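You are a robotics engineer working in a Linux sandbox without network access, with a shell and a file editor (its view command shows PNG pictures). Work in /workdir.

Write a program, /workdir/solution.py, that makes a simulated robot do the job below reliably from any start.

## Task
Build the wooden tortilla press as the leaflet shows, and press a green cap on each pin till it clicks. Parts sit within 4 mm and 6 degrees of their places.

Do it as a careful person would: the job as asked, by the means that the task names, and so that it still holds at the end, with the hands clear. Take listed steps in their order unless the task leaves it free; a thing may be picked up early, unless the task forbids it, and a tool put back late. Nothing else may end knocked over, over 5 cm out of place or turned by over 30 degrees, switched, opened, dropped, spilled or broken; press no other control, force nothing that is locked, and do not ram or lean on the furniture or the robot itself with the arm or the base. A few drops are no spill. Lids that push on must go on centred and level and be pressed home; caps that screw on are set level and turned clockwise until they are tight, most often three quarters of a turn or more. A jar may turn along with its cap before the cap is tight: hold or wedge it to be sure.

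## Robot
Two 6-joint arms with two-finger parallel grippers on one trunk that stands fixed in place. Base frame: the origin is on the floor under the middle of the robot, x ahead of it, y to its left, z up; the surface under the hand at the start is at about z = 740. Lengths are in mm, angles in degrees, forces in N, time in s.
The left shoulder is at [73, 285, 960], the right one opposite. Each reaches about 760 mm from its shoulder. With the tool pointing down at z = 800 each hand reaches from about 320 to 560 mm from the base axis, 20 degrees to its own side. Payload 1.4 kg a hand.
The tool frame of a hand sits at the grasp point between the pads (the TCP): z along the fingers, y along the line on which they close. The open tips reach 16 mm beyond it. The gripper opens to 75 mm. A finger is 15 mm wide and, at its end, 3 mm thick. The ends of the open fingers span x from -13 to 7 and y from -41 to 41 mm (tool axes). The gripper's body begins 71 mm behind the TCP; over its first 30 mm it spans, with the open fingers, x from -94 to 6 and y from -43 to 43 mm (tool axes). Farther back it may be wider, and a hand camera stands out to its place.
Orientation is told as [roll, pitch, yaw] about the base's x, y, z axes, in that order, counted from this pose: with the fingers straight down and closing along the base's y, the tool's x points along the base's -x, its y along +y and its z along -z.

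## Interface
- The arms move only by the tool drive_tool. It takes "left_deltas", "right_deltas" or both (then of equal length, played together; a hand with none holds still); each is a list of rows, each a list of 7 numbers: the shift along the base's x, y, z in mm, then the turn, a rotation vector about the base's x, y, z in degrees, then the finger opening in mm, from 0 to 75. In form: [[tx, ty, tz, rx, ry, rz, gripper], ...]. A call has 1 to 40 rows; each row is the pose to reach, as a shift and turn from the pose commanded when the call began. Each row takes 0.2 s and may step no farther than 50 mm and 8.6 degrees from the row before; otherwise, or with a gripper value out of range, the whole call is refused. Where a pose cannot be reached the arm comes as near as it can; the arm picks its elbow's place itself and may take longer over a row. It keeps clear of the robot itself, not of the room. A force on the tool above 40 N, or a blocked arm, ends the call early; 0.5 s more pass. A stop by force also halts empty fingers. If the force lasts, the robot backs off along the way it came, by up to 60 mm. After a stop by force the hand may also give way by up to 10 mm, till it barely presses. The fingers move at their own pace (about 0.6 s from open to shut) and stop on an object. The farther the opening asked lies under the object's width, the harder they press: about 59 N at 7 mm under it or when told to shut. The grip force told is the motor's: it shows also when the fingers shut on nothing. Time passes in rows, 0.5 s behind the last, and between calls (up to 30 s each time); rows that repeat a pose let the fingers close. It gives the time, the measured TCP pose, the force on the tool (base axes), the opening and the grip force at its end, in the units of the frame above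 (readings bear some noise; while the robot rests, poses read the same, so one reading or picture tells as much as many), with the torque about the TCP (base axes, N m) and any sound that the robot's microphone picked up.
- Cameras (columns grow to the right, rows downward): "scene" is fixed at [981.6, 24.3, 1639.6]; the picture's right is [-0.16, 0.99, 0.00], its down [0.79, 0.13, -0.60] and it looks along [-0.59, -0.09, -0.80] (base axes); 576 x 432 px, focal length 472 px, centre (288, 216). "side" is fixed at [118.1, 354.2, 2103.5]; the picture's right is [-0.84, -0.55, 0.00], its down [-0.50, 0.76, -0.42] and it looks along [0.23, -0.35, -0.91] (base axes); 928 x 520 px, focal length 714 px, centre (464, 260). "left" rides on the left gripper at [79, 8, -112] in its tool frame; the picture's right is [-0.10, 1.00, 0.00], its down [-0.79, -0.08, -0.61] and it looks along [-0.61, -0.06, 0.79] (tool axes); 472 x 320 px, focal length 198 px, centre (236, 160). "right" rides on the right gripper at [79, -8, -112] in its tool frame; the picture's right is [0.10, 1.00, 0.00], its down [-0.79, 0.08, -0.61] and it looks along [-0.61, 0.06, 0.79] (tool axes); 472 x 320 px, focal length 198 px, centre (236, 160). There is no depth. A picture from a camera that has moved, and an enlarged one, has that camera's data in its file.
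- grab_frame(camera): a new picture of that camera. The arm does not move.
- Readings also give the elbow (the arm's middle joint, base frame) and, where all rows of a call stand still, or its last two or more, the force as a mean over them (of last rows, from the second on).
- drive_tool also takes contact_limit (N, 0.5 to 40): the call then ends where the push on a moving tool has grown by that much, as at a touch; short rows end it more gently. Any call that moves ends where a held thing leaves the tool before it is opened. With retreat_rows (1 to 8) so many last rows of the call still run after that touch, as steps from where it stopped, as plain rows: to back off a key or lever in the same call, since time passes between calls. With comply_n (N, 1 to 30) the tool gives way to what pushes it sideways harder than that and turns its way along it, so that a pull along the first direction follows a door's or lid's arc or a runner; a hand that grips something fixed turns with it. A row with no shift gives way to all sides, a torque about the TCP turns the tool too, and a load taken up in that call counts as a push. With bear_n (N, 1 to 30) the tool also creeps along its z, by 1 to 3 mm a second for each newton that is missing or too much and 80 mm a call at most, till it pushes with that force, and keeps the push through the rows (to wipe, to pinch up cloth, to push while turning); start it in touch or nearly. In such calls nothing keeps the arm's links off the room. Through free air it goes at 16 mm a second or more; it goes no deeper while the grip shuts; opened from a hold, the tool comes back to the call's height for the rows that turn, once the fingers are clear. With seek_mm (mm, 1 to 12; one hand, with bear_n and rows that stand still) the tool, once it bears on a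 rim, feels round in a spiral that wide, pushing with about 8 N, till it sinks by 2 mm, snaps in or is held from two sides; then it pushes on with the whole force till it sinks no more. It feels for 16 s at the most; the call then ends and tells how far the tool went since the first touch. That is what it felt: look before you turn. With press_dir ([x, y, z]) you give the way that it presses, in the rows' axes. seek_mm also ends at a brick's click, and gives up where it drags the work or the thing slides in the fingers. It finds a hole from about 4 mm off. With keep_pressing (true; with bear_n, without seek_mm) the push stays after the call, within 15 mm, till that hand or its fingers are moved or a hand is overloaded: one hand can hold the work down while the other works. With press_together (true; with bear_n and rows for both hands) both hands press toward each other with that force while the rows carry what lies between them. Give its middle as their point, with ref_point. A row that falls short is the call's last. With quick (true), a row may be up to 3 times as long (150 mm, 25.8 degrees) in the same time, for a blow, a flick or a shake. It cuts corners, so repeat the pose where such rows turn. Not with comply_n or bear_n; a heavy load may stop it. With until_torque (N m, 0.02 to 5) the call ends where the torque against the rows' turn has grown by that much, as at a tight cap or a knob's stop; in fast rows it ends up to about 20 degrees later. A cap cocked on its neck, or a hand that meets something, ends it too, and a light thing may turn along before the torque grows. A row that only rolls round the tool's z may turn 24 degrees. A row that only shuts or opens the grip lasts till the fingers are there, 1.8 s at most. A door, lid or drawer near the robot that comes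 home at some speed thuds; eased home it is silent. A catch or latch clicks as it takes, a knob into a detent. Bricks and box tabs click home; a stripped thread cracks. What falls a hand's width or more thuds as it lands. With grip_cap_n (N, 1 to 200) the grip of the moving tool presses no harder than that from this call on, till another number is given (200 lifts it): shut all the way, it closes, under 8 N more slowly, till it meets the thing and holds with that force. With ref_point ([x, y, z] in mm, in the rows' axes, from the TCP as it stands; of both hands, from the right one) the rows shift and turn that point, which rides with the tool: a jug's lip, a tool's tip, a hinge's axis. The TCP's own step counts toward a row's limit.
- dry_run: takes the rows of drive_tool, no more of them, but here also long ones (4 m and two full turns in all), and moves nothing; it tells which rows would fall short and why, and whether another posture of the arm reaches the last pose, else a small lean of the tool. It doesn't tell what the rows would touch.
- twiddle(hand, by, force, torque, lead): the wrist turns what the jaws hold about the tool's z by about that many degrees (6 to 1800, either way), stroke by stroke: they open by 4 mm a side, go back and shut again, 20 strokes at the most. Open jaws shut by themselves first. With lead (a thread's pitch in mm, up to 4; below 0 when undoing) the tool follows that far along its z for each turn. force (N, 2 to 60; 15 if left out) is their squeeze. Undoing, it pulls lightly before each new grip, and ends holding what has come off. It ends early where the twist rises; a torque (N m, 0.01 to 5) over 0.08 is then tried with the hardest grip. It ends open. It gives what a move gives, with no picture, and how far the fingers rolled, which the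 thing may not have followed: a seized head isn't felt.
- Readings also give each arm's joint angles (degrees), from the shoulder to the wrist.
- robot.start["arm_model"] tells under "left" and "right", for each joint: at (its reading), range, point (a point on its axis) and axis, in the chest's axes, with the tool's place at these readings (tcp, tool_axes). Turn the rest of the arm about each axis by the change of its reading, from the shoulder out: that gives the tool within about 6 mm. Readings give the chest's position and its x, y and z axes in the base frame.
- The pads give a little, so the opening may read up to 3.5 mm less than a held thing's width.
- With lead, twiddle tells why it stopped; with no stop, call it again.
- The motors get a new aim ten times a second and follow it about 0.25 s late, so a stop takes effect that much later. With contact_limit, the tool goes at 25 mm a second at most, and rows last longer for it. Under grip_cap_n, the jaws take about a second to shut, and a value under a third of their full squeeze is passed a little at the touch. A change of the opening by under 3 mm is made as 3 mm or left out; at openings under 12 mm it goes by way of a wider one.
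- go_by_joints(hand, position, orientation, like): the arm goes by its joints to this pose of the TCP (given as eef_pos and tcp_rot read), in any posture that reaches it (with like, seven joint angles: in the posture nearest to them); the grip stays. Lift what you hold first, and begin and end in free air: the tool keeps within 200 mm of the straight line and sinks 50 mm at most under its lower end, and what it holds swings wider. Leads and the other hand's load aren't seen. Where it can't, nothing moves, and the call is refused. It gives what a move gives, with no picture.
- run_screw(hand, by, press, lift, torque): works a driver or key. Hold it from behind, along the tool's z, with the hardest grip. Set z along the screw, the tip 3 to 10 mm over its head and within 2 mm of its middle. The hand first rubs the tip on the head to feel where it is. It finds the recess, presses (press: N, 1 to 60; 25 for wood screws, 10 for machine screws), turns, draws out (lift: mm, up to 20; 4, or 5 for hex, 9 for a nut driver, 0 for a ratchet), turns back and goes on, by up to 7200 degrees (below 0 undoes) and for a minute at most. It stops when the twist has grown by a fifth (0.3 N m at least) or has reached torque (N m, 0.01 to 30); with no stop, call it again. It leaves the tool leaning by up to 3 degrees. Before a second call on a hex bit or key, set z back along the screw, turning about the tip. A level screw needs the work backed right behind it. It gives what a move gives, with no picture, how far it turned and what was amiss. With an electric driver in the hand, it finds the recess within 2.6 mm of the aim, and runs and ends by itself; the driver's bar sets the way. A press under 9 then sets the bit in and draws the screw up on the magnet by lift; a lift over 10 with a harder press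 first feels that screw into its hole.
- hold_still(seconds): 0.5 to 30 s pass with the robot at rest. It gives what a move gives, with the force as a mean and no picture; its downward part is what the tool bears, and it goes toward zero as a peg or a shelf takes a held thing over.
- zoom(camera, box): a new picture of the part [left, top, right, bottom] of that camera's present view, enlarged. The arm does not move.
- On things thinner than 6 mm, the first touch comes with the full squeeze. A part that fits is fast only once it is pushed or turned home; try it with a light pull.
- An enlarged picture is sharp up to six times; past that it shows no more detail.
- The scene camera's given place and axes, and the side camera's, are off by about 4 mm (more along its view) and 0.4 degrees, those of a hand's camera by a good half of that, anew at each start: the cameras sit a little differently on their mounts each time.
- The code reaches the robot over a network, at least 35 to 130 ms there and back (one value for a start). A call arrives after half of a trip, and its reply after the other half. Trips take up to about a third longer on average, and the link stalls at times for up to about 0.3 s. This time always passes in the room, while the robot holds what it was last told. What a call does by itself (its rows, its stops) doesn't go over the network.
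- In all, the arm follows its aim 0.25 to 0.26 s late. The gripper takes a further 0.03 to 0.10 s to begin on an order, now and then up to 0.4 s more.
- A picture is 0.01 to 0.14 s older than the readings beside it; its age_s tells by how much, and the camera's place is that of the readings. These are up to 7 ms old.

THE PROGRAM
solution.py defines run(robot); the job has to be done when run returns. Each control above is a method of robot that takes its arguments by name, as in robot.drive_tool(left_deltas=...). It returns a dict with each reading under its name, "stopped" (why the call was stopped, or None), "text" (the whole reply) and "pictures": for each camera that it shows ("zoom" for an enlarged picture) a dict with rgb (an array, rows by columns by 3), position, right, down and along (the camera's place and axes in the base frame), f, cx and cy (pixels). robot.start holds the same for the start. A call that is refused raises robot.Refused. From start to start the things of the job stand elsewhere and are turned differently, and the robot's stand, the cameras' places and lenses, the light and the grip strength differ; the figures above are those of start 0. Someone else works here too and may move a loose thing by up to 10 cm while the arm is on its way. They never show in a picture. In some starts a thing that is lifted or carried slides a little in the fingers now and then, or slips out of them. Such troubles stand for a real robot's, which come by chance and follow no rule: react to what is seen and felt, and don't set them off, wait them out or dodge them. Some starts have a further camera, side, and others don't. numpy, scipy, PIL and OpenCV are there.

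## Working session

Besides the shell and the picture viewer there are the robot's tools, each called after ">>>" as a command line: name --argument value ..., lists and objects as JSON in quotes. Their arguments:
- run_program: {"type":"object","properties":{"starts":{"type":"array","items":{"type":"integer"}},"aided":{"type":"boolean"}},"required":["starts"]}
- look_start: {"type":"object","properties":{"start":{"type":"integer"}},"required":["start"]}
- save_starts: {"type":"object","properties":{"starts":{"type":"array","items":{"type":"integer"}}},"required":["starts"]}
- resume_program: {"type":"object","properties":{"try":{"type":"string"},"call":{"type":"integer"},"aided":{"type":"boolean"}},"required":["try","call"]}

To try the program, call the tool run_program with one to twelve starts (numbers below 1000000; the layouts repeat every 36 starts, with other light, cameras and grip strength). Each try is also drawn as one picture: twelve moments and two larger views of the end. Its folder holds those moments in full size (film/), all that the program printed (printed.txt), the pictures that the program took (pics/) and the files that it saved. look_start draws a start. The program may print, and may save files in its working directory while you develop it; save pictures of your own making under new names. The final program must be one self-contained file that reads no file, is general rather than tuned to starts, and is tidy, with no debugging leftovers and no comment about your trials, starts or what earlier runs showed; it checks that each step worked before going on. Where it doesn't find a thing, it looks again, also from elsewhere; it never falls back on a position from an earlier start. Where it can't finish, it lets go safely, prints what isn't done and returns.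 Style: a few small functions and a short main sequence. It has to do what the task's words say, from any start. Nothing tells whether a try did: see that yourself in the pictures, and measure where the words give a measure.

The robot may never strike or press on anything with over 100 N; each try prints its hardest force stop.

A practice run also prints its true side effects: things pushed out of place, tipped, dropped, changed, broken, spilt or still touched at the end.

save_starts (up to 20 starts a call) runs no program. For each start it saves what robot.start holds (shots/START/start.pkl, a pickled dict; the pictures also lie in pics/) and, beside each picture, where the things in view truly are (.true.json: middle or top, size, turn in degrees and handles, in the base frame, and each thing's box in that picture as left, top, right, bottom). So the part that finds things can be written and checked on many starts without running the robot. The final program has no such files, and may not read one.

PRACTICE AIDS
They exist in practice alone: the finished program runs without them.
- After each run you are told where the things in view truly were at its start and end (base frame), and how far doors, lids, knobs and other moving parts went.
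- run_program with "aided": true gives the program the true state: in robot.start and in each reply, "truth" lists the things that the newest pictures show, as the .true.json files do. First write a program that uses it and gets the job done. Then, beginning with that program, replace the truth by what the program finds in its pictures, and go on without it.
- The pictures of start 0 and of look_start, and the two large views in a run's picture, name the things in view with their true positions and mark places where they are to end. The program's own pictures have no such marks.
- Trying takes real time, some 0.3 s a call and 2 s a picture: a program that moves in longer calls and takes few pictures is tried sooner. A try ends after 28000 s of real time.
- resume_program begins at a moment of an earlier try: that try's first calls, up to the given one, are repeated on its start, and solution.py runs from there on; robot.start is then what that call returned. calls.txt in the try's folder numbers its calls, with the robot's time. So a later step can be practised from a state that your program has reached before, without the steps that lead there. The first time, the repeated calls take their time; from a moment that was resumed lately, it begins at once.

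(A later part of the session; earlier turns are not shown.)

```bash
cd /workdir && cat lib/g_look.py lib/h_find.py lib/i_survey.py
```

```text
# ---------------------------------------------------------------- looking

def take_bearings(rig, views):
    """Places a camera whose pose is still doubtful by the bed and the board."""
    camera, solids = views[0].camera, [rig.stage] + rig.placed()
    start, doubt = camera.local, camera.cov
    swivel(views[0], [rig.stage])
    camera.cov = spread(np.sqrt(np.diag(doubt)[:3]) + 5, 1)
    fit(views[:1], [rig.stage], [camera], solids)
    camera.cov = spread(3, 0.5)
    share, count = agreement(fit(views, [rig.stage], [camera], solids, (0.5, 0.1)), rig.stage)
    if share > 0.55 and count > 100:
        camera.cov = inv(inv(camera.cov) + inv(doubt))
        return True
    camera.local, camera.cov = start, doubt
    return False


def observe(rig, views, parts=()):
    """Fits the cameras and the given parts to the views; returns the agreement for each view and body."""
    cameras = list(dict.fromkeys([view.camera for view in views] + [part.parent for part in parts if part.parent]))
    found = fit(views, [rig.stage, *parts], cameras + list(parts), [rig.stage] + rig.placed())
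    for arm in rig.arms:
        if arm.camera in cameras:
            arm.learn()
    for camera in rig.fixed:
        if camera in cameras:
            camera.cov = camera.cov + spread(0.1, 0.01)
    return found


def sight(rig, camera, points):
    """The share of the points that the camera can see now."""
    view = View(rig.lenses[camera.name], camera)
    solids = [rig.stage] + rig.placed() + rig.blockers(camera)
    return np.mean(view.holds(*view.project(points)) & (first_hit(camera.T[:3, 3], points, solids, 1) > 0.97))


def inspect(rig, arm, parts, point, span, helpers=True):
    """Measures the parts closely, with the arm's camera and with the fixed ones that see the point."""
    views = [rig.snap(arm.camera), rig.snap(arm.camera, point, span)]
    for camera in rig.fixed if helpers else ():
        if sight(rig, camera, point + grid(*[(-20, 20)] * 2, (10, 30))) > 0.4:
            views.append(rig.snap(camera, point, span))
    return observe(rig, views, parts)


def vantage(rig, arm, point, distance, side=Z):
    """The cost and the posture from which the arm's camera sees the point best, from about that side."""
    back = unit(side + RANDOM.normal(0, 0.5, (1500, 3)))
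    right = unit(np.cross(back, RANDOM.normal(size=back.shape)))
    eyes = pose(point + back * distance * RANDOM.uniform(0.9, 1.2, (len(back), 1)))
    eyes[:, :3, :3] = np.stack([right, np.cross(right, back), -back], -1)
    postures = arm.solve(eyes @ spin(X, -17) @ inv(arm.mount))
    costs = strain(postures) + 4 * (1 - back @ unit(side)) + np.nan_to_num(norm(postures - arm.q, axis=1)) / 150
    best = np.argsort(costs)[:min(60, np.isfinite(costs).sum())]
    for k in best[room_along(rig, arm, postures[best]) > 25] if len(best) else ():
        if first_hit(eyes[k, :3, 3], point[None], rig.placed() + rig.other(arm).solids())[0] > 0.85:
            return costs[k], postures[k]
    return np.inf, None


def overview(rig, point, span, distance=340, side=Z, arms=None):
    """Views of the surroundings of a point from the better placed of the arms, fit to keep."""
    offers = [(*vantage(rig, arm, point, distance, side), arm) for arm in arms or rig.arms]
    _, posture, arm = min(offers, key=lambda offer: offer[0])
    if posture is None:
        return []
    travel(rig, arm, posture)
    views = [rig.snap(arm.camera), rig.snap(arm.camera, point, span)]
    if np.diag(arm.camera.cov)[3:].max() < 0.6:
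        observe(rig, views)
    elif take_bearings(rig, views):
        arm.learn()
    else:
        return []
    for view in views:
        view.camera = Body(arm.name, None, arm.camera.T, arm.camera.cov)
    return views


# ---------------------------------------------------------------- finding things

WAYS = np.vstack([Z, spin(Z, np.arange(8) * 22.5)[:, :3, 0]])
CONVINCING = 0.57  # the merit from which a find counts
FLIPS = pose(turn=[0 * X, 180 * X, 180 * Y, 180 * Z])


def likeness(colours, hue):
    """How well colours match a hue, which is given by the logarithms of red and of blue over green."""
    logs = np.log(colours + 12)
    return np.exp(-0.5 * sum(((logs[..., k] - logs[..., 1] - mean) / width) ** 2 for k, (mean, width) in zip((0, 2), hue)))


def clue_maps(view, known, hue, blur):
    """For each pixel, how clearly an unexplained edge runs by along each of the WAYS, and how well the hue fits."""
    unexplained = np.ones(view.size[::-1], np.float32)
    for body in known:
        _, pixels, _, normals, _, _ = outline(view, body, visible_edges(view, body, known, 3))
        lines = np.stack([pixels + normals[:, ::-1] * (-k, k) for k in (-2.5, 2.5)], 1)
        cv2.polylines(unexplained, list(np.int32(lines)), False, 0, 3)
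    columns, rows = np.meshgrid(*(np.float32(np.arange(n) - c) for n, c in zip(view.size, view.centre)))
    normals = [(rows * z - view.f * y, view.f * x - columns * z) for x, y, z in (WAYS @ view.camera.T[:3, :3]).tolist()]
    maps = [edges - 0.7 * cv2.blur(edges, (int(12 * blur),) * 2) for edges in edge_maps(view, normals, blur, unexplained)]
    return np.dstack(maps + [likeness(view.image, hue)])


def free_depth(view, pixels, bodies):
    """How far the view reaches at each pixel before it meets one of the bodies."""
    blocks = grid(*(np.arange(2, n + 2, 4) for n in view.size))
    ends = carry(view.camera.T, np.c_[(blocks - view.centre) / view.f, np.ones(len(blocks))])
    depths = first_hit(view.camera.T[:3, 3], ends, bodies + view.blockers, 1).reshape(-1, (view.size[1] + 3) // 4)
    return depths[pixels[:, 0] // 4, pixels[:, 1] // 4]


def evidence(views, known, hue, cells, size):
    """For each cell of space, the mean clues from those views in which nothing hides it."""
    total, count = np.zeros((len(cells), len(WAYS) + 1), np.float32), np.full((len(cells), 1), 0.5, np.float32)
    for view in views:
        pixels, depth = view.project(cells)
        seen = np.flatnonzero(view.holds(pixels, depth, 2))
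        pixels = pixels[seen].astype(int)
        clear = depth[seen] < free_depth(view, pixels, known) + 2 * size
        if clear.any():
            maps = clue_maps(view, known, hue, 0.5 * size * view.f / np.median(depth[seen]))
            total[seen[clear]] += maps[pixels[clear, 1], pixels[clear, 0]]
            count[seen[clear]] += 1
    return total / count


def floor_under(points, bodies):
    """The height of the highest of the bodies at each point's place."""
    floor = np.full(len(points), -np.inf)
    for body in bodies:
        local = carry(inv(body.T), points)[:, :2]
        for low, high in body.shape.boxes:
            inside = ((local > low[:2]) & (local < high[:2])).all(1)
            floor[inside] = np.maximum(floor[inside], body.T[2, 3] + high[2])
    return floor


def sunk(shape, T, bodies, depth):
    return bool(clearance([Body('', shape, T[None])], bodies)[0] < -depth)


def candidates(views, known, thing, rests, places, size, most):
    """The poses, among the resting poses at the places, that the views bear out best."""
    shape = thing.shape
    chosen = np.unique(np.c_[shape.points // (3 * size), shape.edge], axis=0, return_index=True)[1]
    chosen = chosen[::len(chosen) // 70 + 1]
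    ways = np.abs(shape.along[chosen] @ rests[:, :3, :3].swapaxes(1, 2) @ WAYS.T).argmax(-1)
    ways = np.c_[ways, np.full((len(rests), len(shape.core)), len(WAYS))]
    points = np.round(carry(rests, np.vstack([shape.points[chosen], shape.core])) / size).astype(int)
    steps = np.round(places / size).astype(int)
    low, high = steps.min(0) + points.min((0, 1)), steps.max(0) + points.max((0, 1)) + 1
    cells = (np.indices(high - low).reshape(3, -1).T + low) * size
    clues, strides = evidence(views, known, thing.hue, cells, size).T.ravel(), np.cumprod([1, *(high - low)[:0:-1]])[::-1]
    starts, scores = (steps - low) @ strides, []
    for shifts in points @ strides + ways * len(cells):
        edges, hues = (sum(clues[starts + k] for k in some) / len(some) for some in np.split(shifts, [len(chosen)]))
        scores.append(edges * (hues + 0.1))
    scores = np.array(scores)
    found = []
    while len(found) < most and scores.max() > 0:
        rest, place = np.unravel_index(scores.argmax(), scores.shape)
        T = moved(rests[rest], places[place])
        alike = np.sum(np.abs(np.sum(rests * rests[rest], 1)[:, :3]), 1) > 2.85
        scores[np.ix_(alike, np.abs(steps - steps[place]).max(1) <= 2)] = -1
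        found += [T] * (not sunk(shape, T, known, 5))
    return found


def audition(views, known, part, T, leeway):
    """Fits a copy of the part, starting from T; returns how well it does, and the copy."""
    axes = np.kron(np.eye(2), T[:3, :3])
    trial = Body(part.name, part.shape, T, axes.T @ leeway @ axes)
    found = fit(views, [trial], [trial], known + [trial], (1, 0.4, 0.15, 0.05))
    (share, count), (holes, rims) = agreement(found, trial), agreement(found, trial, True)
    merit = share * count / (count + 20) + 0.2 * (holes - 0.4) * rims / (rims + 10)
    core, hues = carry(trial.T, part.shape.core), [0]
    for view in views:
        pixels, depth = view.project(core)
        seen = view.holds(pixels, depth) & (first_hit(view.camera.T[:3, 3], core, known + view.blockers, 1) > 1)
        hues.extend(likeness(view.image[tuple(pixels[seen, ::-1].astype(int).T)], part.hue))
    return merit * min(1, 0.5 + np.mean(hues)) * (not sunk(part.shape, trial.T, known, 3)), trial


def find(rig, part, views, middle, reach):
    """The likeliest pose of the part within reach of the middle, resting or else leaning, with its merit."""
    known, size = [rig.stage] + [other for other in rig.placed() if other is not part], part.grain
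    places = middle * (1, 1, 0) + grid(*(np.arange(-r, r, size) for r in reach), [0])
    places[:, 2] = floor_under(places, [rig.stage] + rig.furniture)
    places, trials = places[np.isfinite(places[:, 2])], [(0, Body(part.name, None, pose(middle)))]
    for rests, leeway in ((part.rests, spread((size, size, 2), (2, 2, 8))), (part.leans, spread(6, 8))):
        turned = (spin(Z, np.arange(0, 360, part.yaw_step))[:, None] @ rests).reshape(-1, 4, 4)
        if len(places) and best_of(trials)[0] < CONVINCING:
            trials += [audition(views, known, part, T, leeway) for T in candidates(views, known, part, turned, places, size, 12)]
            trials += [audition(views, known, part, best_of(trials)[1].T @ flip, leeway) for flip in FLIPS]
    merit, best = best_of(trials)
    rivals = [m for m, t in trials[-len(FLIPS):] if norm(carry(t.T - best.T, part.shape.hole)) > 10]
    note(part.name, np.array([t[0] for t in trials]), max(rivals, default=0))
    return best, merit, merit - max(rivals, default=0)


def best_of(trials):
    return max(trials, key=lambda trial: trial[0])


def locate(rig, part, middle, reach, views=()):
    """Looks for the part, from ever more sides, till it is clear where and which way round it lies."""
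    views, focus, span = list(views), middle, 2 * min(*reach, 170) + 2 * part.shape.half.max()
    for side in (Z, Z - X, Z + X, Z - Y, Z + Y):
        if not views or side is not Z:
            views += [rig.snap(camera, focus, span) for camera in rig.fixed if sight(rig, camera, focus[None] + 30 * Z)]
            views += overview(rig, focus, span, max(200, 0.9 * span), side)
        best, merit, lead = find(rig, part, views, middle, reach)
        if merit > CONVINCING:
            part.parent, part.local, part.cov = None, best.local, best.cov
            middle, focus, reach, span = best.T[:3, 3], best.T[:3, 3], (12, 12), 50 + 2 * part.shape.half.max()
            if lead > 0.06:
                return True
        elif merit > 0.4:
            focus = best.T[:3, 3]
    return merit > CONVINCING


def find_stage(rig):
    """Finds the board and the bed with the fixed cameras, and places these cameras by them."""
    places, yaws = grid(np.arange(300, 700, 6), np.arange(-400, 400, 6), [752]), spin(Z, np.arange(-8, 9, 1.5))
    for swing in (0, -35, 20):
        rig.drive({arm: steps(arm, arm.aim, PARKED + (swing, 0, 0, 0, 0, 0)) for arm in rig.arms})
        views, trials = [rig.snap(camera) for camera in rig.fixed], []
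        for view in views:
            for T in candidates([view], [], rig.stage, yaws, places, 6, 3):
                trial = Body('stage', rig.stage.shape, T, spread((6, 6, 3), (0.4, 0.4, 1)))
                share, count = agreement(fit([view], [trial], [trial]), trial)
                trials.append(((share - 0.45) * count, pose([*trial.T[:2, 3], 752], rotvec(trial.T) * Z)))
        merit, rig.stage.local = best_of(trials)
        if merit > 30:
            middle = rig.stage.T[:3, 3]
            rig.fixed = [v.camera for v in views if take_bearings(rig, [v, rig.snap(v.camera, middle, 400)])]
            rig.furniture = [Body('table', Shape([((-260, -900, -100), (600, 500, -12))], pitch=999), rig.stage.T)]
            return
    raise Setback('the press bed is not to be seen')


def survey(rig):
    """Views of the whole work place, taken from above whatever may stand there."""
    unknown = [((-260, -700, 0), (200, 450, 105)), ((130, -400, 0), (500, 400, 140)), ((220, -400, 0), (500, 400, 260))]
    rig.furniture.append(Body('unknown', Shape(unknown, pitch=999), rig.stage.T))
    spots = carry(rig.stage.T, [(-60, -250, 0), (-60, 0, 0), (-60, 250, 0)])
    views = [rig.snap(camera, spot, 520) for camera in rig.fixed for spot in spots]
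    for arm, spots in ((rig.right, [(0, -100), (-130, -130), (-130, -370), (100, -400), (120, -150)]),
                       (rig.left, [(0, 60), (-140, 120), (0, 290), (130, 60)])):
        for x, y in spots:
            views += overview(rig, carry(rig.stage.T, [(x, y, 20)])[0], 250, arms=[arm])
        travel(rig, arm, PARKED)
    rig.furniture.pop()
    return views
```

```bash
cd /workdir && cat lib/j_plan.py lib/k_jobs.py lib/l_handle.py lib/m_cap.py
```

```text
# ---------------------------------------------------------------- planning

BACK = pose(-45 * Z)  # where the tool stands before it takes hold and after it lets go
LIFT = 45 * Z
HARDEST_PUSH = 28
SLACK = 13  # by which the fingers open wider than what they take


@dataclasses.dataclass
class Move:
    """A part is taken with a grip and brought to a pose, which is its seat or a place to change hands."""
    cost: float
    part: Part
    arm: Arm
    grip: np.ndarray
    width: float
    target: np.ndarray
    final: bool


def reach_costs(rig, grips, poses, ways_out):
    """For each pose of a part, each arm and each grip: how hard it is to hold it there, to come and to go."""
    tools = poses[:, None] @ grips
    corners = np.vstack([grid(*box.T) for box in gripper_shape(40).boxes])
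    lowest = (tools[..., 2, :3] @ corners.T).min(-1) + tools[..., 2, 3]
    floors = floor_under(poses[:, :3, 3], [rig.stage] + rig.furniture)
    possible = lowest > np.r_[floors[0] - 30, floors[1:]][:, None]
    costs = np.full((len(poses), 2, len(grips)), np.inf)
    for side, arm in enumerate(rig.arms):
        stages = tools, tools @ BACK, moved(tools, ways_out[:, None])
        costs[:, side][possible] = sum(strain(arm.solve(T[possible])) for T in stages) / 2
    return costs


def push_costs(arm, tools, point, force):
    """How far the soft joints must aim beyond each tool pose to push with the force at the point; infinite if too far."""
    q, costs = arm.solve(tools), np.full(tools.shape[:-2], np.inf)
    reached = np.isfinite(strain(q))
    if reached.any():
        aims = q[reached] + arm.give(q[reached], force, inv(tools[reached]) @ pose(point))
        possible = np.minimum(aims - LOWER - (0, 0, 15, 0, 0, 0), UPPER - aims).min(-1) > 3
        costs[reached] = np.where(possible, norm((arm.ideal_tool(aims) - tools[reached])[:, :3, 3], axis=1) / 50, np.inf)
    return costs


def crowding(rig, arm, part, tool, width, way_out):
    """A cost that rises as the room for the arm runs out when it holds the part with the tool at that pose."""
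    things = [thing for thing in rig.things() if thing is not part]
    shut = arm.solids(arm.solve(moved(tool, np.outer((0, 0.2, 0.5, 1), way_out))), width)
    wide = arm.solids(arm.solve(np.array([tool, tool @ pose(-20 * Z), tool @ BACK])), width + SLACK)
    room = min(clearance(shut, things).min(), clearance(wide, things).min())
    return 1.5 / (room + 1) if room > -0.3 else np.inf


def resting_places(rig, part, count):
    """Poses in which the part can be put down on the board or the bed, clear of the rest."""
    draw = np.random.default_rng(rig.setbacks)
    places = carry(rig.stage.T, draw.uniform((-190, -370, 0), (70, 370, 0), (4000, 3)))
    places[:, 2] = floor_under(places, [rig.stage])
    poses = pose(places, np.outer(draw.uniform(0, 360, len(places)), Z)) @ draw.choice(part.rests, len(places))
    feet = carry(poses, part.shape.middle + part.shape.half * grid(*[(-0.7, 0.7)] * 3))
    poses = poses[(np.abs(floor_under(feet.reshape(-1, 3), [rig.stage]).reshape(-1, 8) - places[:, 2:]) < 1).all(1)]
    poses = poses[clearance([Body('', part.shape, moved(poses, 6 * Z))], [rig.stage]) > 5]
    return poses[clearance([Body('', part.shape, poses)], [p for p in rig.placed() if p is not part]) > 12][:count]


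def cheapest_chain(costs, seats):
    """The cheapest list of (pose, arm, grip) from the first pose to a seat, by way of the other poses."""
    onward = np.where(seats, 0, np.inf)
    for _ in range(3):
        carried = (costs + onward[:, None, None]).min(0)
        onward = np.where(seats, 0, 3 + (costs + carried).min((1, 2)))
        onward[0] = np.inf
    carried, chain, at = (costs + onward[:, None, None]).min(0), [], 0
    while not seats[at] and np.isfinite((costs[at] + carried).min()) and len(chain) < 8:
        side, grip = np.unravel_index((costs[at] + carried).argmin(), carried.shape)
        chain += [(at, side, grip), (at := (costs[:, side, grip] + onward).argmin(), side, grip)]
    return chain if seats[at] else []


def plan(rig, part, job, stopovers):
    """The first move of the cheapest way to bring the part to its seat, with so many places to change hands at."""
    holder = rig.holder(part)
    grips, widths, extras = part.grips, part.widths, part.costs
    if holder:
        grips, widths, extras = np.r_[grips, [inv(holder.grasp())]], np.r_[widths, holder.width], np.r_[extras, 0]
    seats = job.seats(rig, part)
    poses = np.concatenate([[part.T], seats, resting_places(rig, part, stopovers)])
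    is_seat = np.isin(np.arange(len(poses)) - 1, range(len(seats)))
    ways_out = np.where(is_seat[:, None], job.way_out(rig), LIFT)
    ways_out[0] = job.way_out(rig) if job.engages(rig, part) else LIFT
    costs, checked = reach_costs(rig, grips, poses, ways_out) + is_seat[:, None, None] * extras + 0.5, set()
    if job.name == 'cap':
        for side, arm in enumerate(rig.arms):
            costs[is_seat, side] += push_costs(arm, seats[:, None] @ grips, seats[0, :3, 3], HARDEST_PUSH * job.way)
    if holder:
        checked.add(start := (0, rig.arms.index(holder), len(grips) - 1))
        costs[0], costs[start] = np.inf, 0
    while len(checked) < 600 and (chain := cheapest_chain(costs, is_seat)):
        if checked.issuperset(chain):
            at, side, grip = chain[1]
            cost = sum(costs[link] + 1.5 for link in chain)
            note('plan', part.name, cost, [(int(a), int(s), int(g)) for a, s, g in chain], len(checked))
            return Move(cost, part, rig.arms[side], grips[grip], widths[grip], poses[at], is_seat[at])
        for at, side, grip in set(chain) - checked:
            costs[at, side, grip] += crowding(rig, rig.arms[side], part, poses[at] @ grips[grip], widths[grip], ways_out[at]) - 0.5
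        checked.update(chain)
    return None


def best_move(rig, parts, job):
    """The cheapest first move for any of the parts."""
    for stopovers in (0, 300):
        moves = [move for part in parts if (move := plan(rig, part, job, stopovers))]
        best = min(moves, key=lambda move: move.cost, default=None)
        if best and best.cost < 7 + 2 * (job.name == 'cap'):
            break
    return best


# ---------------------------------------------------------------- the steps of the leaflet

@dataclasses.dataclass
class Job:
    """One part's place in the press, in the bed's frame."""
    name: str
    place: tuple
    turns: np.ndarray  # the turns that leave the part as it was
    way: np.ndarray  # along which it goes in
    depth: float  # how far it goes from first touch to its place
    lead: tuple  # its point that goes in first
    leeway: tuple  # how far it may be off its place, in mm and degrees
    hosts: tuple = ()  # the jobs whose parts take this one
    part: Part = None

    def seat(self, rig):
        shifts = [carry(host.part.T - rig.stage.T @ pose(host.place), host.part.shape.hole)[0] for host in self.hosts]
        return moved(rig.stage.T @ pose(self.place), sum(shifts, STILL) / max(1, len(shifts)))

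    def seats(self, rig, part):
        turns = self.turns
        if self.way[0] and rig.holder(part):
            turns = spin(X, np.arange(0, 360, 15))
        return self.seat(rig) @ pose(-3 * self.way * abs(self.way[0])) @ turns

    def way_out(self, rig):
        return -(self.depth + 12) * (rig.stage.T[:3, :3] @ self.way)

    def miss(self, rig, part):
        """Shift and turn from the place to the part."""
        misses = gap(self.seat(rig), part.T @ self.turns)
        return misses[norm(misses[:, 3:], axis=1).argmin()] * (1, 1, 1, 1 - abs(self.way[0]), 1, 1)

    def engages(self, rig, part):
        miss = self.miss(rig, part)
        return norm(np.cross(miss[:3], self.way)) < 10 and abs(miss[:3] @ self.way) < self.depth and norm(miss[3:]) < 15


def leaflet_steps():
    half, eighth = spin(Z, np.array([0, 180])), spin(X, np.arange(0, 360, 22.5))
    posts = [Job(name, (x, y, 4.2 + height / 2), half, -Z, 23.8, (0, 0, -height / 2), (2.5, 2.5, 1.5, 4, 4, 4))
             for x in (21.8, -21.8) for name, y, height in (('tall post', -112, 99.8), ('short post', 112, 74.6))]
    tall, short = posts[::2], posts[1::2]
    lid = Job('lid', (0, 0, 28), half[:1], -Z, 29.3, (0, 112, 33.6), (2.5, 1.4, 2, 2, 2, 2), short)
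    lever = Job('lever', (0, 11.5, 86), spin(Y, np.array([0, 180])), -Z, 30, (0, -123.5, 0), (2.5, 1.4, 2, 2, 4, 2), tall)
    pins = [Job('pin', (-0.8, y, z), eighth, X, 72, (44, 0, 0), (3, 3, 3, 5, 5, 5), hosts)
            for y, z, hosts in ((112, 61.3, short), (-112, 86.3, tall))]
    caps = [Job('cap', (38.5, *pin.place[1:]), eighth, -X, 14, (-9.3, 0, 0), pin.leeway, [pin]) for pin in pins]
    return [*posts, lid, pins[0], lever, pins[1], *caps]


# ---------------------------------------------------------------- handling

def confirm(rig, arm, part, doubt, point=None, hosts=()):
    """Measures the part anew, within the doubt, along with the parts that are to take it."""
    span = 110 if point is not None else 60 + 2 * part.shape.half.max()
    before, part.cov = part.local, part.cov + doubt
    for host in hosts:
        host.cov = host.cov + spread(0.3, 0.4)
    share, count = agreement(inspect(rig, arm, [part, *hosts], part.T[:3, 3] if point is None else point, span), part)
    note('  confirm', part.name, share, count, gap(before, part.local), np.sqrt(np.diag(part.cov)))
    if share < 0.55 or count < 25:
        part.local = before
        raise Setback(f'the {part.name} is not where it should be')


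def slippage(arm):
    """How far the held part may have slid and swung between the fingers."""
    axes = np.kron(np.eye(2), arm.grasp()[:3, :3])
    return axes.T @ spread((2.5, 0.7, 2.5), (0.8, 4, 0.8)) @ axes


def pick(rig, move, way_out):
    arm, part = move.arm, move.part
    park(rig, rig.other(arm))
    arm.grip = move.width + SLACK
    travel(rig, arm, arm.solve(part.T @ move.grip @ BACK))
    confirm(rig, arm, part, spread(2.5, 2.5))
    glide(rig, arm, part.T @ move.grip)
    settle(rig, arm, part.T @ move.grip, within=(1.5, 1.2, 1.2, 1.5, 1.5, 1.5))
    note('  arrive', gap(part.T @ move.grip, arm.tool))
    set_grip(rig, arm, 0)
    note('  width', arm.width)
    if abs(arm.width - move.width) > 4:
        raise Setback(f'the fingers missed the {part.name}')
    part.local = arm.tool @ inv(nudge(move.grip, gap(move.grip, inv(part.T) @ arm.tool) * (1, 0, 1, 0, 1, 0)))
    part.attach(arm.camera)
    arm.held, part.cov = part, spread(1, 0.7)
    glide(rig, arm, moved(arm.tool, way_out), pace=7)
    confirm(rig, arm, part, slippage(arm))


def release(rig, arm):
    """Lets the support take the held part, opens the fingers and draws them back."""
    part, arm.held = arm.held, None
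    rig.drive({arm: np.linspace(arm.aim, arm.q, 3)[1:]})
    part.attach(None)
    tool = arm.tool
    set_grip(rig, arm, arm.width + SLACK)
    glide(rig, arm, tool @ BACK)


def put_down(rig, arm, target):
    part = arm.held
    travel(rig, arm, arm.solve(moved(target, 25 * Z) @ inv(arm.grasp())))
    confirm(rig, arm, part, slippage(arm))
    glide(rig, arm, moved(target, 3 * Z), arm.grasp())
    settle(rig, arm, moved(target, 3 * Z), arm.grasp(), (3, 3, 3, 1, 1, 1))
    glide(rig, arm, moved(part.T, (target[2, 3] - part.T[2, 3] - 1.5) * Z), arm.grasp(), pace=2)
    release(rig, arm)
    confirm(rig, arm, part, spread(2, 2))


def insert(rig, arm, job, turn):
    """Lines the held part up with its place and slides it in; where it catches, backs off, looks and tries again."""
    part, way, lead = arm.held, rig.stage.T[:3, :3] @ job.way, pose(job.lead)
    hosts, fine = [host.part for host in job.hosts], min(1, 50 / part.shape.half.max())

    def goal(left):
        return moved(job.seat(rig) @ turn @ lead, -left * way)

    def tip():
        return arm.grasp() @ lead

    def left():
        return (goal(0) - part.T @ lead)[:3, 3] @ way

    travel(rig, arm, arm.solve(goal(job.depth + 12) @ inv(tip())))
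    confirm(rig, arm, part, slippage(arm), goal(job.depth)[:3, 3], hosts)
    ahead = job.depth + 3
    for stalls in range(10):
        glide(rig, arm, goal(ahead), tip(), pace=3)
        confirm(rig, arm, part, slippage(arm) / 9, goal(job.depth)[:3, 3], hosts)
        aside = np.cross(way, RANDOM.normal(0, 0.25 * min(stalls, 4), 3))
        ok = settle(rig, arm, moved(goal(ahead), aside), tip(), (0.6, 0.6, 0.8, fine, fine, fine))
        note('  lined up', ok, gap(goal(0), part.T @ lead), aside)
        force = way * min(stalls, 5) * (ahead < job.depth)
        while (before := left()) > 0.8:
            glide(rig, arm, moved(goal(max(before - 7.5, -1.5)), aside), tip(), force, 2)
            note('    step', gap(goal(0), part.T @ lead))
            if before - left() < min(4.5, before - 0.8):
                break
        if left() < 2.5:
            return
        ahead = min(left() + 3, job.depth + 3)
    raise Setback(f'the {part.name} does not go in')


def bring(rig, job, parts):
    """Takes one of the parts to the job's place, changing the grip on the way where that is needed."""
    for _ in range(8):
        held = [part for part in parts if rig.holder(part)]
        move = best_move(rig, held or parts, job)
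        if move is None:
            raise Setback(f'no way to take the {job.name}')
        parts = [move.part]
        if not held:
            pick(rig, move, job.way_out(rig) if job.engages(rig, move.part) else LIFT)
        elif move.final:
            return move
        else:
            put_down(rig, move.arm, move.target)
    raise Setback(f'no good grip on the {job.name}')


def fit_part(rig, job, parts):
    move = bring(rig, job, parts)
    arm, part = move.arm, move.part
    insert(rig, arm, job, pose(turn=rotvec(inv(job.seat(rig)) @ move.target)))
    release(rig, arm)
    confirm(rig, arm, part, spread(1.5, 1.5), hosts=[host.part for host in job.hosts])
    note('  miss', job.name, job.miss(rig, part))
    if (np.abs(job.miss(rig, part)) > job.leeway).any():
        raise Setback(f'the {part.name} does not sit right')
    part.local = min(part.T @ job.turns, key=lambda T: norm(gap(job.seat(rig), T)[3:]))
    job.part = part


def find_parts(rig):
    views = survey(rig)
    rig.parts = make_parts()
    for part in rig.parts:
        middle, reach = ((260, 0, 0), (100, 250)) if part.name == 'leaflet' else ((0, -50, 0), (240, 480))
        locate(rig, part, carry(rig.stage.T, [middle])[0], reach, views)


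# ---------------------------------------------------------------- the caps

def brace(rig, arm, job):
    """Takes the job's pin by its head from the front, and slides it home."""
    pin, ways = job.part, all_round(grips(Y, X, 20, [-44 * X], range(-60, 61, 10), 12), X, 45)
    way, holds = rig.stage.T[:3, 0], np.array([grip for grip, _, _ in ways])
    tools = pin.T @ holds
    costs = push_costs(arm, tools, pin.T[:3, 3], HARDEST_PUSH * way) + strain(arm.solve(tools)) + strain(arm.solve(tools @ BACK))
    for k in np.argsort(costs)[:np.isfinite(costs).sum()]:
        solids = arm.solids(arm.solve(np.array([tools[k], tools[k] @ BACK])), 20 + SLACK)
        if crowding(rig, arm, pin, tools[k], 20, STILL) < 1 and clearance(solids, rig.other(arm).solids()).min() > 25:
            break
    else:
        raise Setback('no way to back the pin')
    arm.grip = 20.0 + SLACK
    note('brace', arm.name, costs[k], tools[k][:3, 2], tools[k][:3, 1], arm.solve(tools[k]))
    travel(rig, arm, arm.solve(tools[k] @ BACK))
    confirm(rig, arm, pin, spread(1.5, 1.5))
    glide(rig, arm, pin.T @ holds[k] @ pose(-18 * Z))
    settle(rig, arm, pin.T @ holds[k] @ pose(-18 * Z), within=(1.5, 1.5, 2, 2, 2, 2))
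    glide(rig, arm, pin.T @ holds[k], pace=3)
    settle(rig, arm, pin.T @ holds[k], within=(1.5, 1, 1.5, 2, 2, 2))
    set_grip(rig, arm, 0)
    note('  width', arm.width, gap(pin.T @ holds[k], arm.tool))
    tip = inv(arm.tool) @ pin.T
    glide(rig, arm, moved(pin.T, way * (3 - job.miss(rig, pin)[0])), tip, pace=2)
    pin.local = arm.tool @ tip
    return tip
```

```bash
cd /workdir && cat devlog.py xe.py xf.py t11.py par.sh mkworld.py ck.py; ls cache runs runs/017_start40 | head -100
```

```text
import pickle as _pickle,sys as _sys,types as _types,os as _os,copy as _copy
class _Logged:
    def __init__(s,r):
        s._r=r;s.start=r.start;s.Refused=r.Refused;s._f=open('log.pkl','wb');_pickle.dump(s._pack(r.start),s._f);s.calls=0
    def _pack(s,d):
        d=dict(d)
        if d.get('pictures'): d['pictures']={k:dict(p,rgb=None) for k,p in d['pictures'].items()}
        return d
    def __getattr__(s,n):
        def call(**k):
            s.calls+=1;_calls[0]=s.calls
            try: r=getattr(s._r,n)(**k)
            except s._r.Refused as e:
                _pickle.dump((n,k,str(e)),s._f);s._f.flush();raise
            _pickle.dump((n,k,s._pack(r)),s._f);s._f.flush();return r
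        return call
_notes=[None];_calls=[0]
def note(*a):
    if _notes[0] is None: _notes[0]=open(globals().get('NOTES','notes.txt'),'w')
    with np.printoptions(precision=1,suppress=True,linewidth=250): print(_calls[0],*[round(float(x),2) if isinstance(x,(float,np.floating)) else x for x in a],file=_notes[0],flush=True)
_G=globals()
class _P(_pickle.Pickler):
    def persistent_id(s,o):
        if isinstance(o,type) and _G.get(o.__name__) is o and o.__name__ in('Rig','Arm','Body','Part','Shape','Job','View'): return o.__name__
        if isinstance(o,_Logged) or type(o).__name__=='Replay': return 'None'
    def reducer_override(s,o):
        if type(o).__name__ in('Rig','Arm','Body','Part','Shape','Job','View'): return object.__new__,(type(o),),o.__dict__
        return NotImplemented
class _U(_pickle.Unpickler):
    def persistent_load(s,n): return _G.get(n)
def _key(r): return '%.1f_%.1f_%.1f'%(r['time'],r['left_eef_pos'][0],r['right_eef_pos'][0])
def checkpoint(rig,tag):
    if type(rig.robot).__name__=='Replay': rig.robot.hold_still(seconds=.5);return
    r=rig.robot.hold_still(seconds=.5);rig.heard='';rig.calls=rig.robot.calls
    lenses=rig.lenses;rig.lenses={k:dict(p,rgb=np.zeros(p['rgb'].shape,np.uint8)[:,:,:1]) for k,p in lenses.items()}
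    import gzip
    with gzip.open(f'ck_{_key(r)}.pkl','wb') as f: _P(f).dump(rig)
    rig.lenses=lenses;note('CHECKPOINT',tag,r['time'])
def resume(robot):
    import glob,gzip
    if robot.start['time']<.3: return None
    rig=_U(gzip.open(min(sorted(glob.glob('/workdir/runs/*/ck_*.pkl'))[::-1],key=lambda f:np.abs(np.array(f.split('ck_')[1][:-4].split('_'),float)-np.array(_key(robot.start).split('_'),float))@(5,1,1)))).load();rig.robot=robot;robot.calls=_calls[0]=rig.calls
    for p,q in zip(rig.parts,make_parts()): p.__dict__.update({k:v for k,v in q.__dict__.items() if k not in('local','cov','parent')})
    for a in rig.arms: a.__dict__.setdefault('drags',np.zeros((2,6)))
    jobs=leaflet_steps()
    for j,o in zip(jobs,rig.jobs): j.part=o.part
    rig.jobs=jobs
    return rig
_run=run
def run(robot): _run(robot if type(robot).__name__=='Replay' else _Logged(robot))
def run(robot):
    rig=resume(robot)
    if rig is None:
        rig=Rig(robot);find_stage(rig);find_parts(rig);rig.jobs=leaflet_steps()
        rig.drive({rig.right:steps(rig.right,rig.right.aim,rig.right.aim+(5,0,0,0,0,0))});r=rig.drive({rig.right:[rig.right.aim]*2});q=rig.right.q
        rig.regain(rig.right,r);note('regain',rig.right.q-q,rig.heard.split("chest axes")[-2:]);checkpoint(rig,'found')
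    for job in rig.jobs[:8]:
        if job.part: continue
        for attempt in range(2):
            note('JOB',job.name,job.place)
            try: fit_part(rig,job,[p for p in rig.placed() if p.name==job.name and all(j.part is not p for j in rig.jobs)]);break
            except Setback as e:
                note('SETBACK',e)
                if 'sit right' not in str(e): return
        else: return
        checkpoint(rig,job.name)
def tr(rig,tag):
    r=rig.robot.grab_frame(camera='scene');note(tag,[(t['name'][-3:],t['centre']) for t in r.get('truth',[]) if ('pin' in t['name'] and t['centre'][2]>770) or 'bed' in t['name']])
def extra(r): return [l for l in r['text'].split('\n') if not l.startswith(('left_','right_','chest','time')) and 'joints allow' not in l]
def run(robot):
    rig=resume(robot);job=rig.jobs[9];pin=job.hosts[0].part
    move=bring(rig,job,[p for p in rig.parts if p.name=='cap']);arm,part=move.arm,move.part;turn=pose(turn=rotvec(inv(job.seat(rig))@move.target));other=rig.other(arm)
    way,lead=-X,pose(job.lead);G=lambda:job.seat(rig)@turn@lead
    goal=lambda left:moved(G(),-left*way);tip=lambda:arm.grasp()@lead
    travel(rig,arm,arm.solve(goal(26)@inv(tip())));ptip=brace(rig,other,job.hosts[0]);tr(rig,'braced')
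    confirm(rig,arm,part,slippage(arm),goal(14)[:3,3],[pin])
    glide(rig,arm,goal(17),tip(),pace=3);confirm(rig,arm,part,slippage(arm)/9,goal(14)[:3,3],[pin])
    W=(1.8,.6,.6,1.5,1.5,1.5);note(settle(rig,arm,goal(17),tip(),W),arm.name,arm.q,arm.tool[:3,2],(part.T@lead-G())[:3,3])
    for left in(10,5,0):
        creep(rig,arm,goal(left),tip(),W);note(left,(part.T@lead-G())[:3,3],(other.tool@ptip-pin.T)[:3,3]);tr(rig,'  ')
    rig.x=(arm,other,part,pin,ptip,G(),lead);checkpoint(rig,'cap on')
    P=other.tool@ptip
    for F in list(range(2,30,2))+[20,10,4,0]:
        left=(part.T@lead-G())[0,3];q1=arm.solve(goal(left)@inv(tip()));q2=other.solve(P@inv(ptip));rig.heard=''
        aims={arm:q1+arm.give(q1,-F*X,tip()),other:q2+other.give(q2,(F+1)*X,ptip)}
        r=rig.drive({a:np.linspace(a.aim,t,4)[1:] for a,t in aims.items()})
        note(F,gap(G(),part.T@lead),gap(P,other.tool@ptip),r[arm.name+'_force'],r[other.name+'_force'],extra(r))
        if F%8==0: tr(rig,'   ')
    checkpoint(rig,'pressed')
exec(open('load.py').read())
N=[];note=lambda *a:N.append(a)
def world(run):
    rig,views,th=cached(run);S,L=pickle.load(open(f'cache/w{run}.pkl','rb'));rig.setbacks=0
    rig.parts=make_parts()
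    for p,l in zip(rig.parts,L): p.local=l
    return rig
if __name__=='__main__':
  for run in sys.argv[1:] or RUNS:
    rig=world(run);out=[];t=time.time();used=[]
    for job in leaflet_steps():
        parts=[p for p in rig.parts if p.name==job.name and p not in used];m=best_move(rig,parts,job)
        p=m.part if m else parts[0];used.append(p);p.local=job.seat(rig);job.part=p
        out.append(job.name[:3]+(f' {m.arm.name[0]}{m.cost:.1f}' if m else ' NONE'))
    print(run[4:],rig.stage.T[:2,3].round(),' | '.join(out),round(time.time()-t),flush=True)
#!/bin/bash
# usage: par.sh script.py  -> runs it on all cached worlds with two processes
export OMP_NUM_THREADS=1 OPENBLAS_NUM_THREADS=1; R=($(ls cache/0*.pkl | xargs -n1 basename | sed 's/.pkl//')); h=$(( ${#R[@]} / 2 ))
python3 $1 ${R[@]:0:$h} > /tmp/a.txt 2>&1 &  python3 $1 ${R[@]:$h} > /tmp/b.txt 2>&1; wait; cat /tmp/a.txt /tmp/b.txt
exec(open('load.py').read())
def note(*a): pass
def fresh(): return [make_leaflet(),make_lid(),make_lever(),make_pin(),make_pin(),make_cap(),make_cap()]+[make_post(*a) for a in [('tall',99.8,DARK)]*2+[('short',74.6,LIGHT)]*2]
for run in sys.argv[1:] or RUNS:
    rig,views,th=cached(run);S=rig.stage.T;rig.parts=fresh();out=[];t0=time.time()
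    for p in rig.parts:
        best,merit,lead=find(rig,p,views,*((carry(S,[(260,0,0)])[0],(100,250)) if p.name=='leaflet' else (carry(S,[(0,-50,0)])[0],(240,480))))
        if merit<.6: out.append(f'MISSING {p.name} {merit:.2f}');continue
        p.local=best.local
        c=carry(p.T,[p.shape.middle])[0];m=[x['p']-c for x in th if {'pin':'hinge'}.get(p.name,p.name) in x['name']]
        out.append(f"{p.name[:3]} {min(map(norm,m),default=0):.0f}/{merit:.2f}"+('?'*int(lead<.06)))
    print(run,*out,round(time.time()-t0),flush=True);pickle.dump((S,[p.local for p in rig.parts]),open(f'cache/w{run}.pkl','wb'))
exec(open('load.py').read())
import gzip
_G=globals()
class _U(pickle.Unpickler):
    def persistent_load(s,n): return _G.get(n)
def loadck(run,i=-1):
    fs=sorted(glob.glob(folder(run)+'/ck_*.pkl'),key=lambda f:float(f.split('ck_')[1].split('_')[0]));return _U(gzip.open(fs[i])).load()
def commanded(rig,arm,k):
    D=np.array(k[arm.name+'_deltas']);C=arm.ideal_tool(arm.aim);return pose(C[:3,3]+D[:,:3])@pose(turn=D[:,3:6])@pose(turn=rotvec(C))
cache:
015_start38.pkl
015_start40.pkl
015_start42.pkl
015_start43.pkl
015_start45.pkl
015_start45.png
015_start47.pkl
015_start47.png
015_start75.pkl
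015_start75.png
015_start77.pkl
015_start77.png
016_start36.pkl
016_start49.pkl
016_start50.pkl
016_start51.pkl
016_start52.pkl
016_start53.pkl
w015_start38.pkl
w015_start40.pkl
w015_start42.pkl
w015_start43.pkl
w015_start45.pkl
w015_start47.pkl
w015_start75.pkl
w015_start77.pkl
w016_start36.pkl
w016_start49.pkl
w016_start50.pkl
w016_start51.pkl
w016_start52.pkl
w016_start53.pkl

runs:
001_start0
004_start0
005_start0
006_start0
006_start1
006_start2
006_start4
007_start0
008_start0
009_start0
010_start0
011_start0
012_start0
013_start0
014_start0
015_start109
015_start38
015_start40
015_start42
015_start43
015_start44
015_start45
015_start46
015_start47
015_start72
015_start75
015_start77
016_start36
016_start37
016_start44
016_start46
016_start48
016_start49
016_start50
016_start51
016_start52
016_start53
017_start36
017_start40
017_start42
018_start40
019_start40
020_start40
021_start40

runs/017_start40:
calls.txt
ck_140.4_292.3_478.0.pkl
ck_187.2_493.8_293.8.pkl
ck_250.1_292.2_469.5.pkl
ck_294.5_428.7_292.9.pkl
ck_337.6_486.1_291.8.pkl
ck_392.0_414.6_291.1.pkl
ck_447.9_490.8_290.2.pkl
ck_497.7_413.9_289.8.pkl
ck_94.2_293.2_305.8.pkl
film
film.png
log.pkl
notes.txt
pics
printed.txt
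solution.py
```

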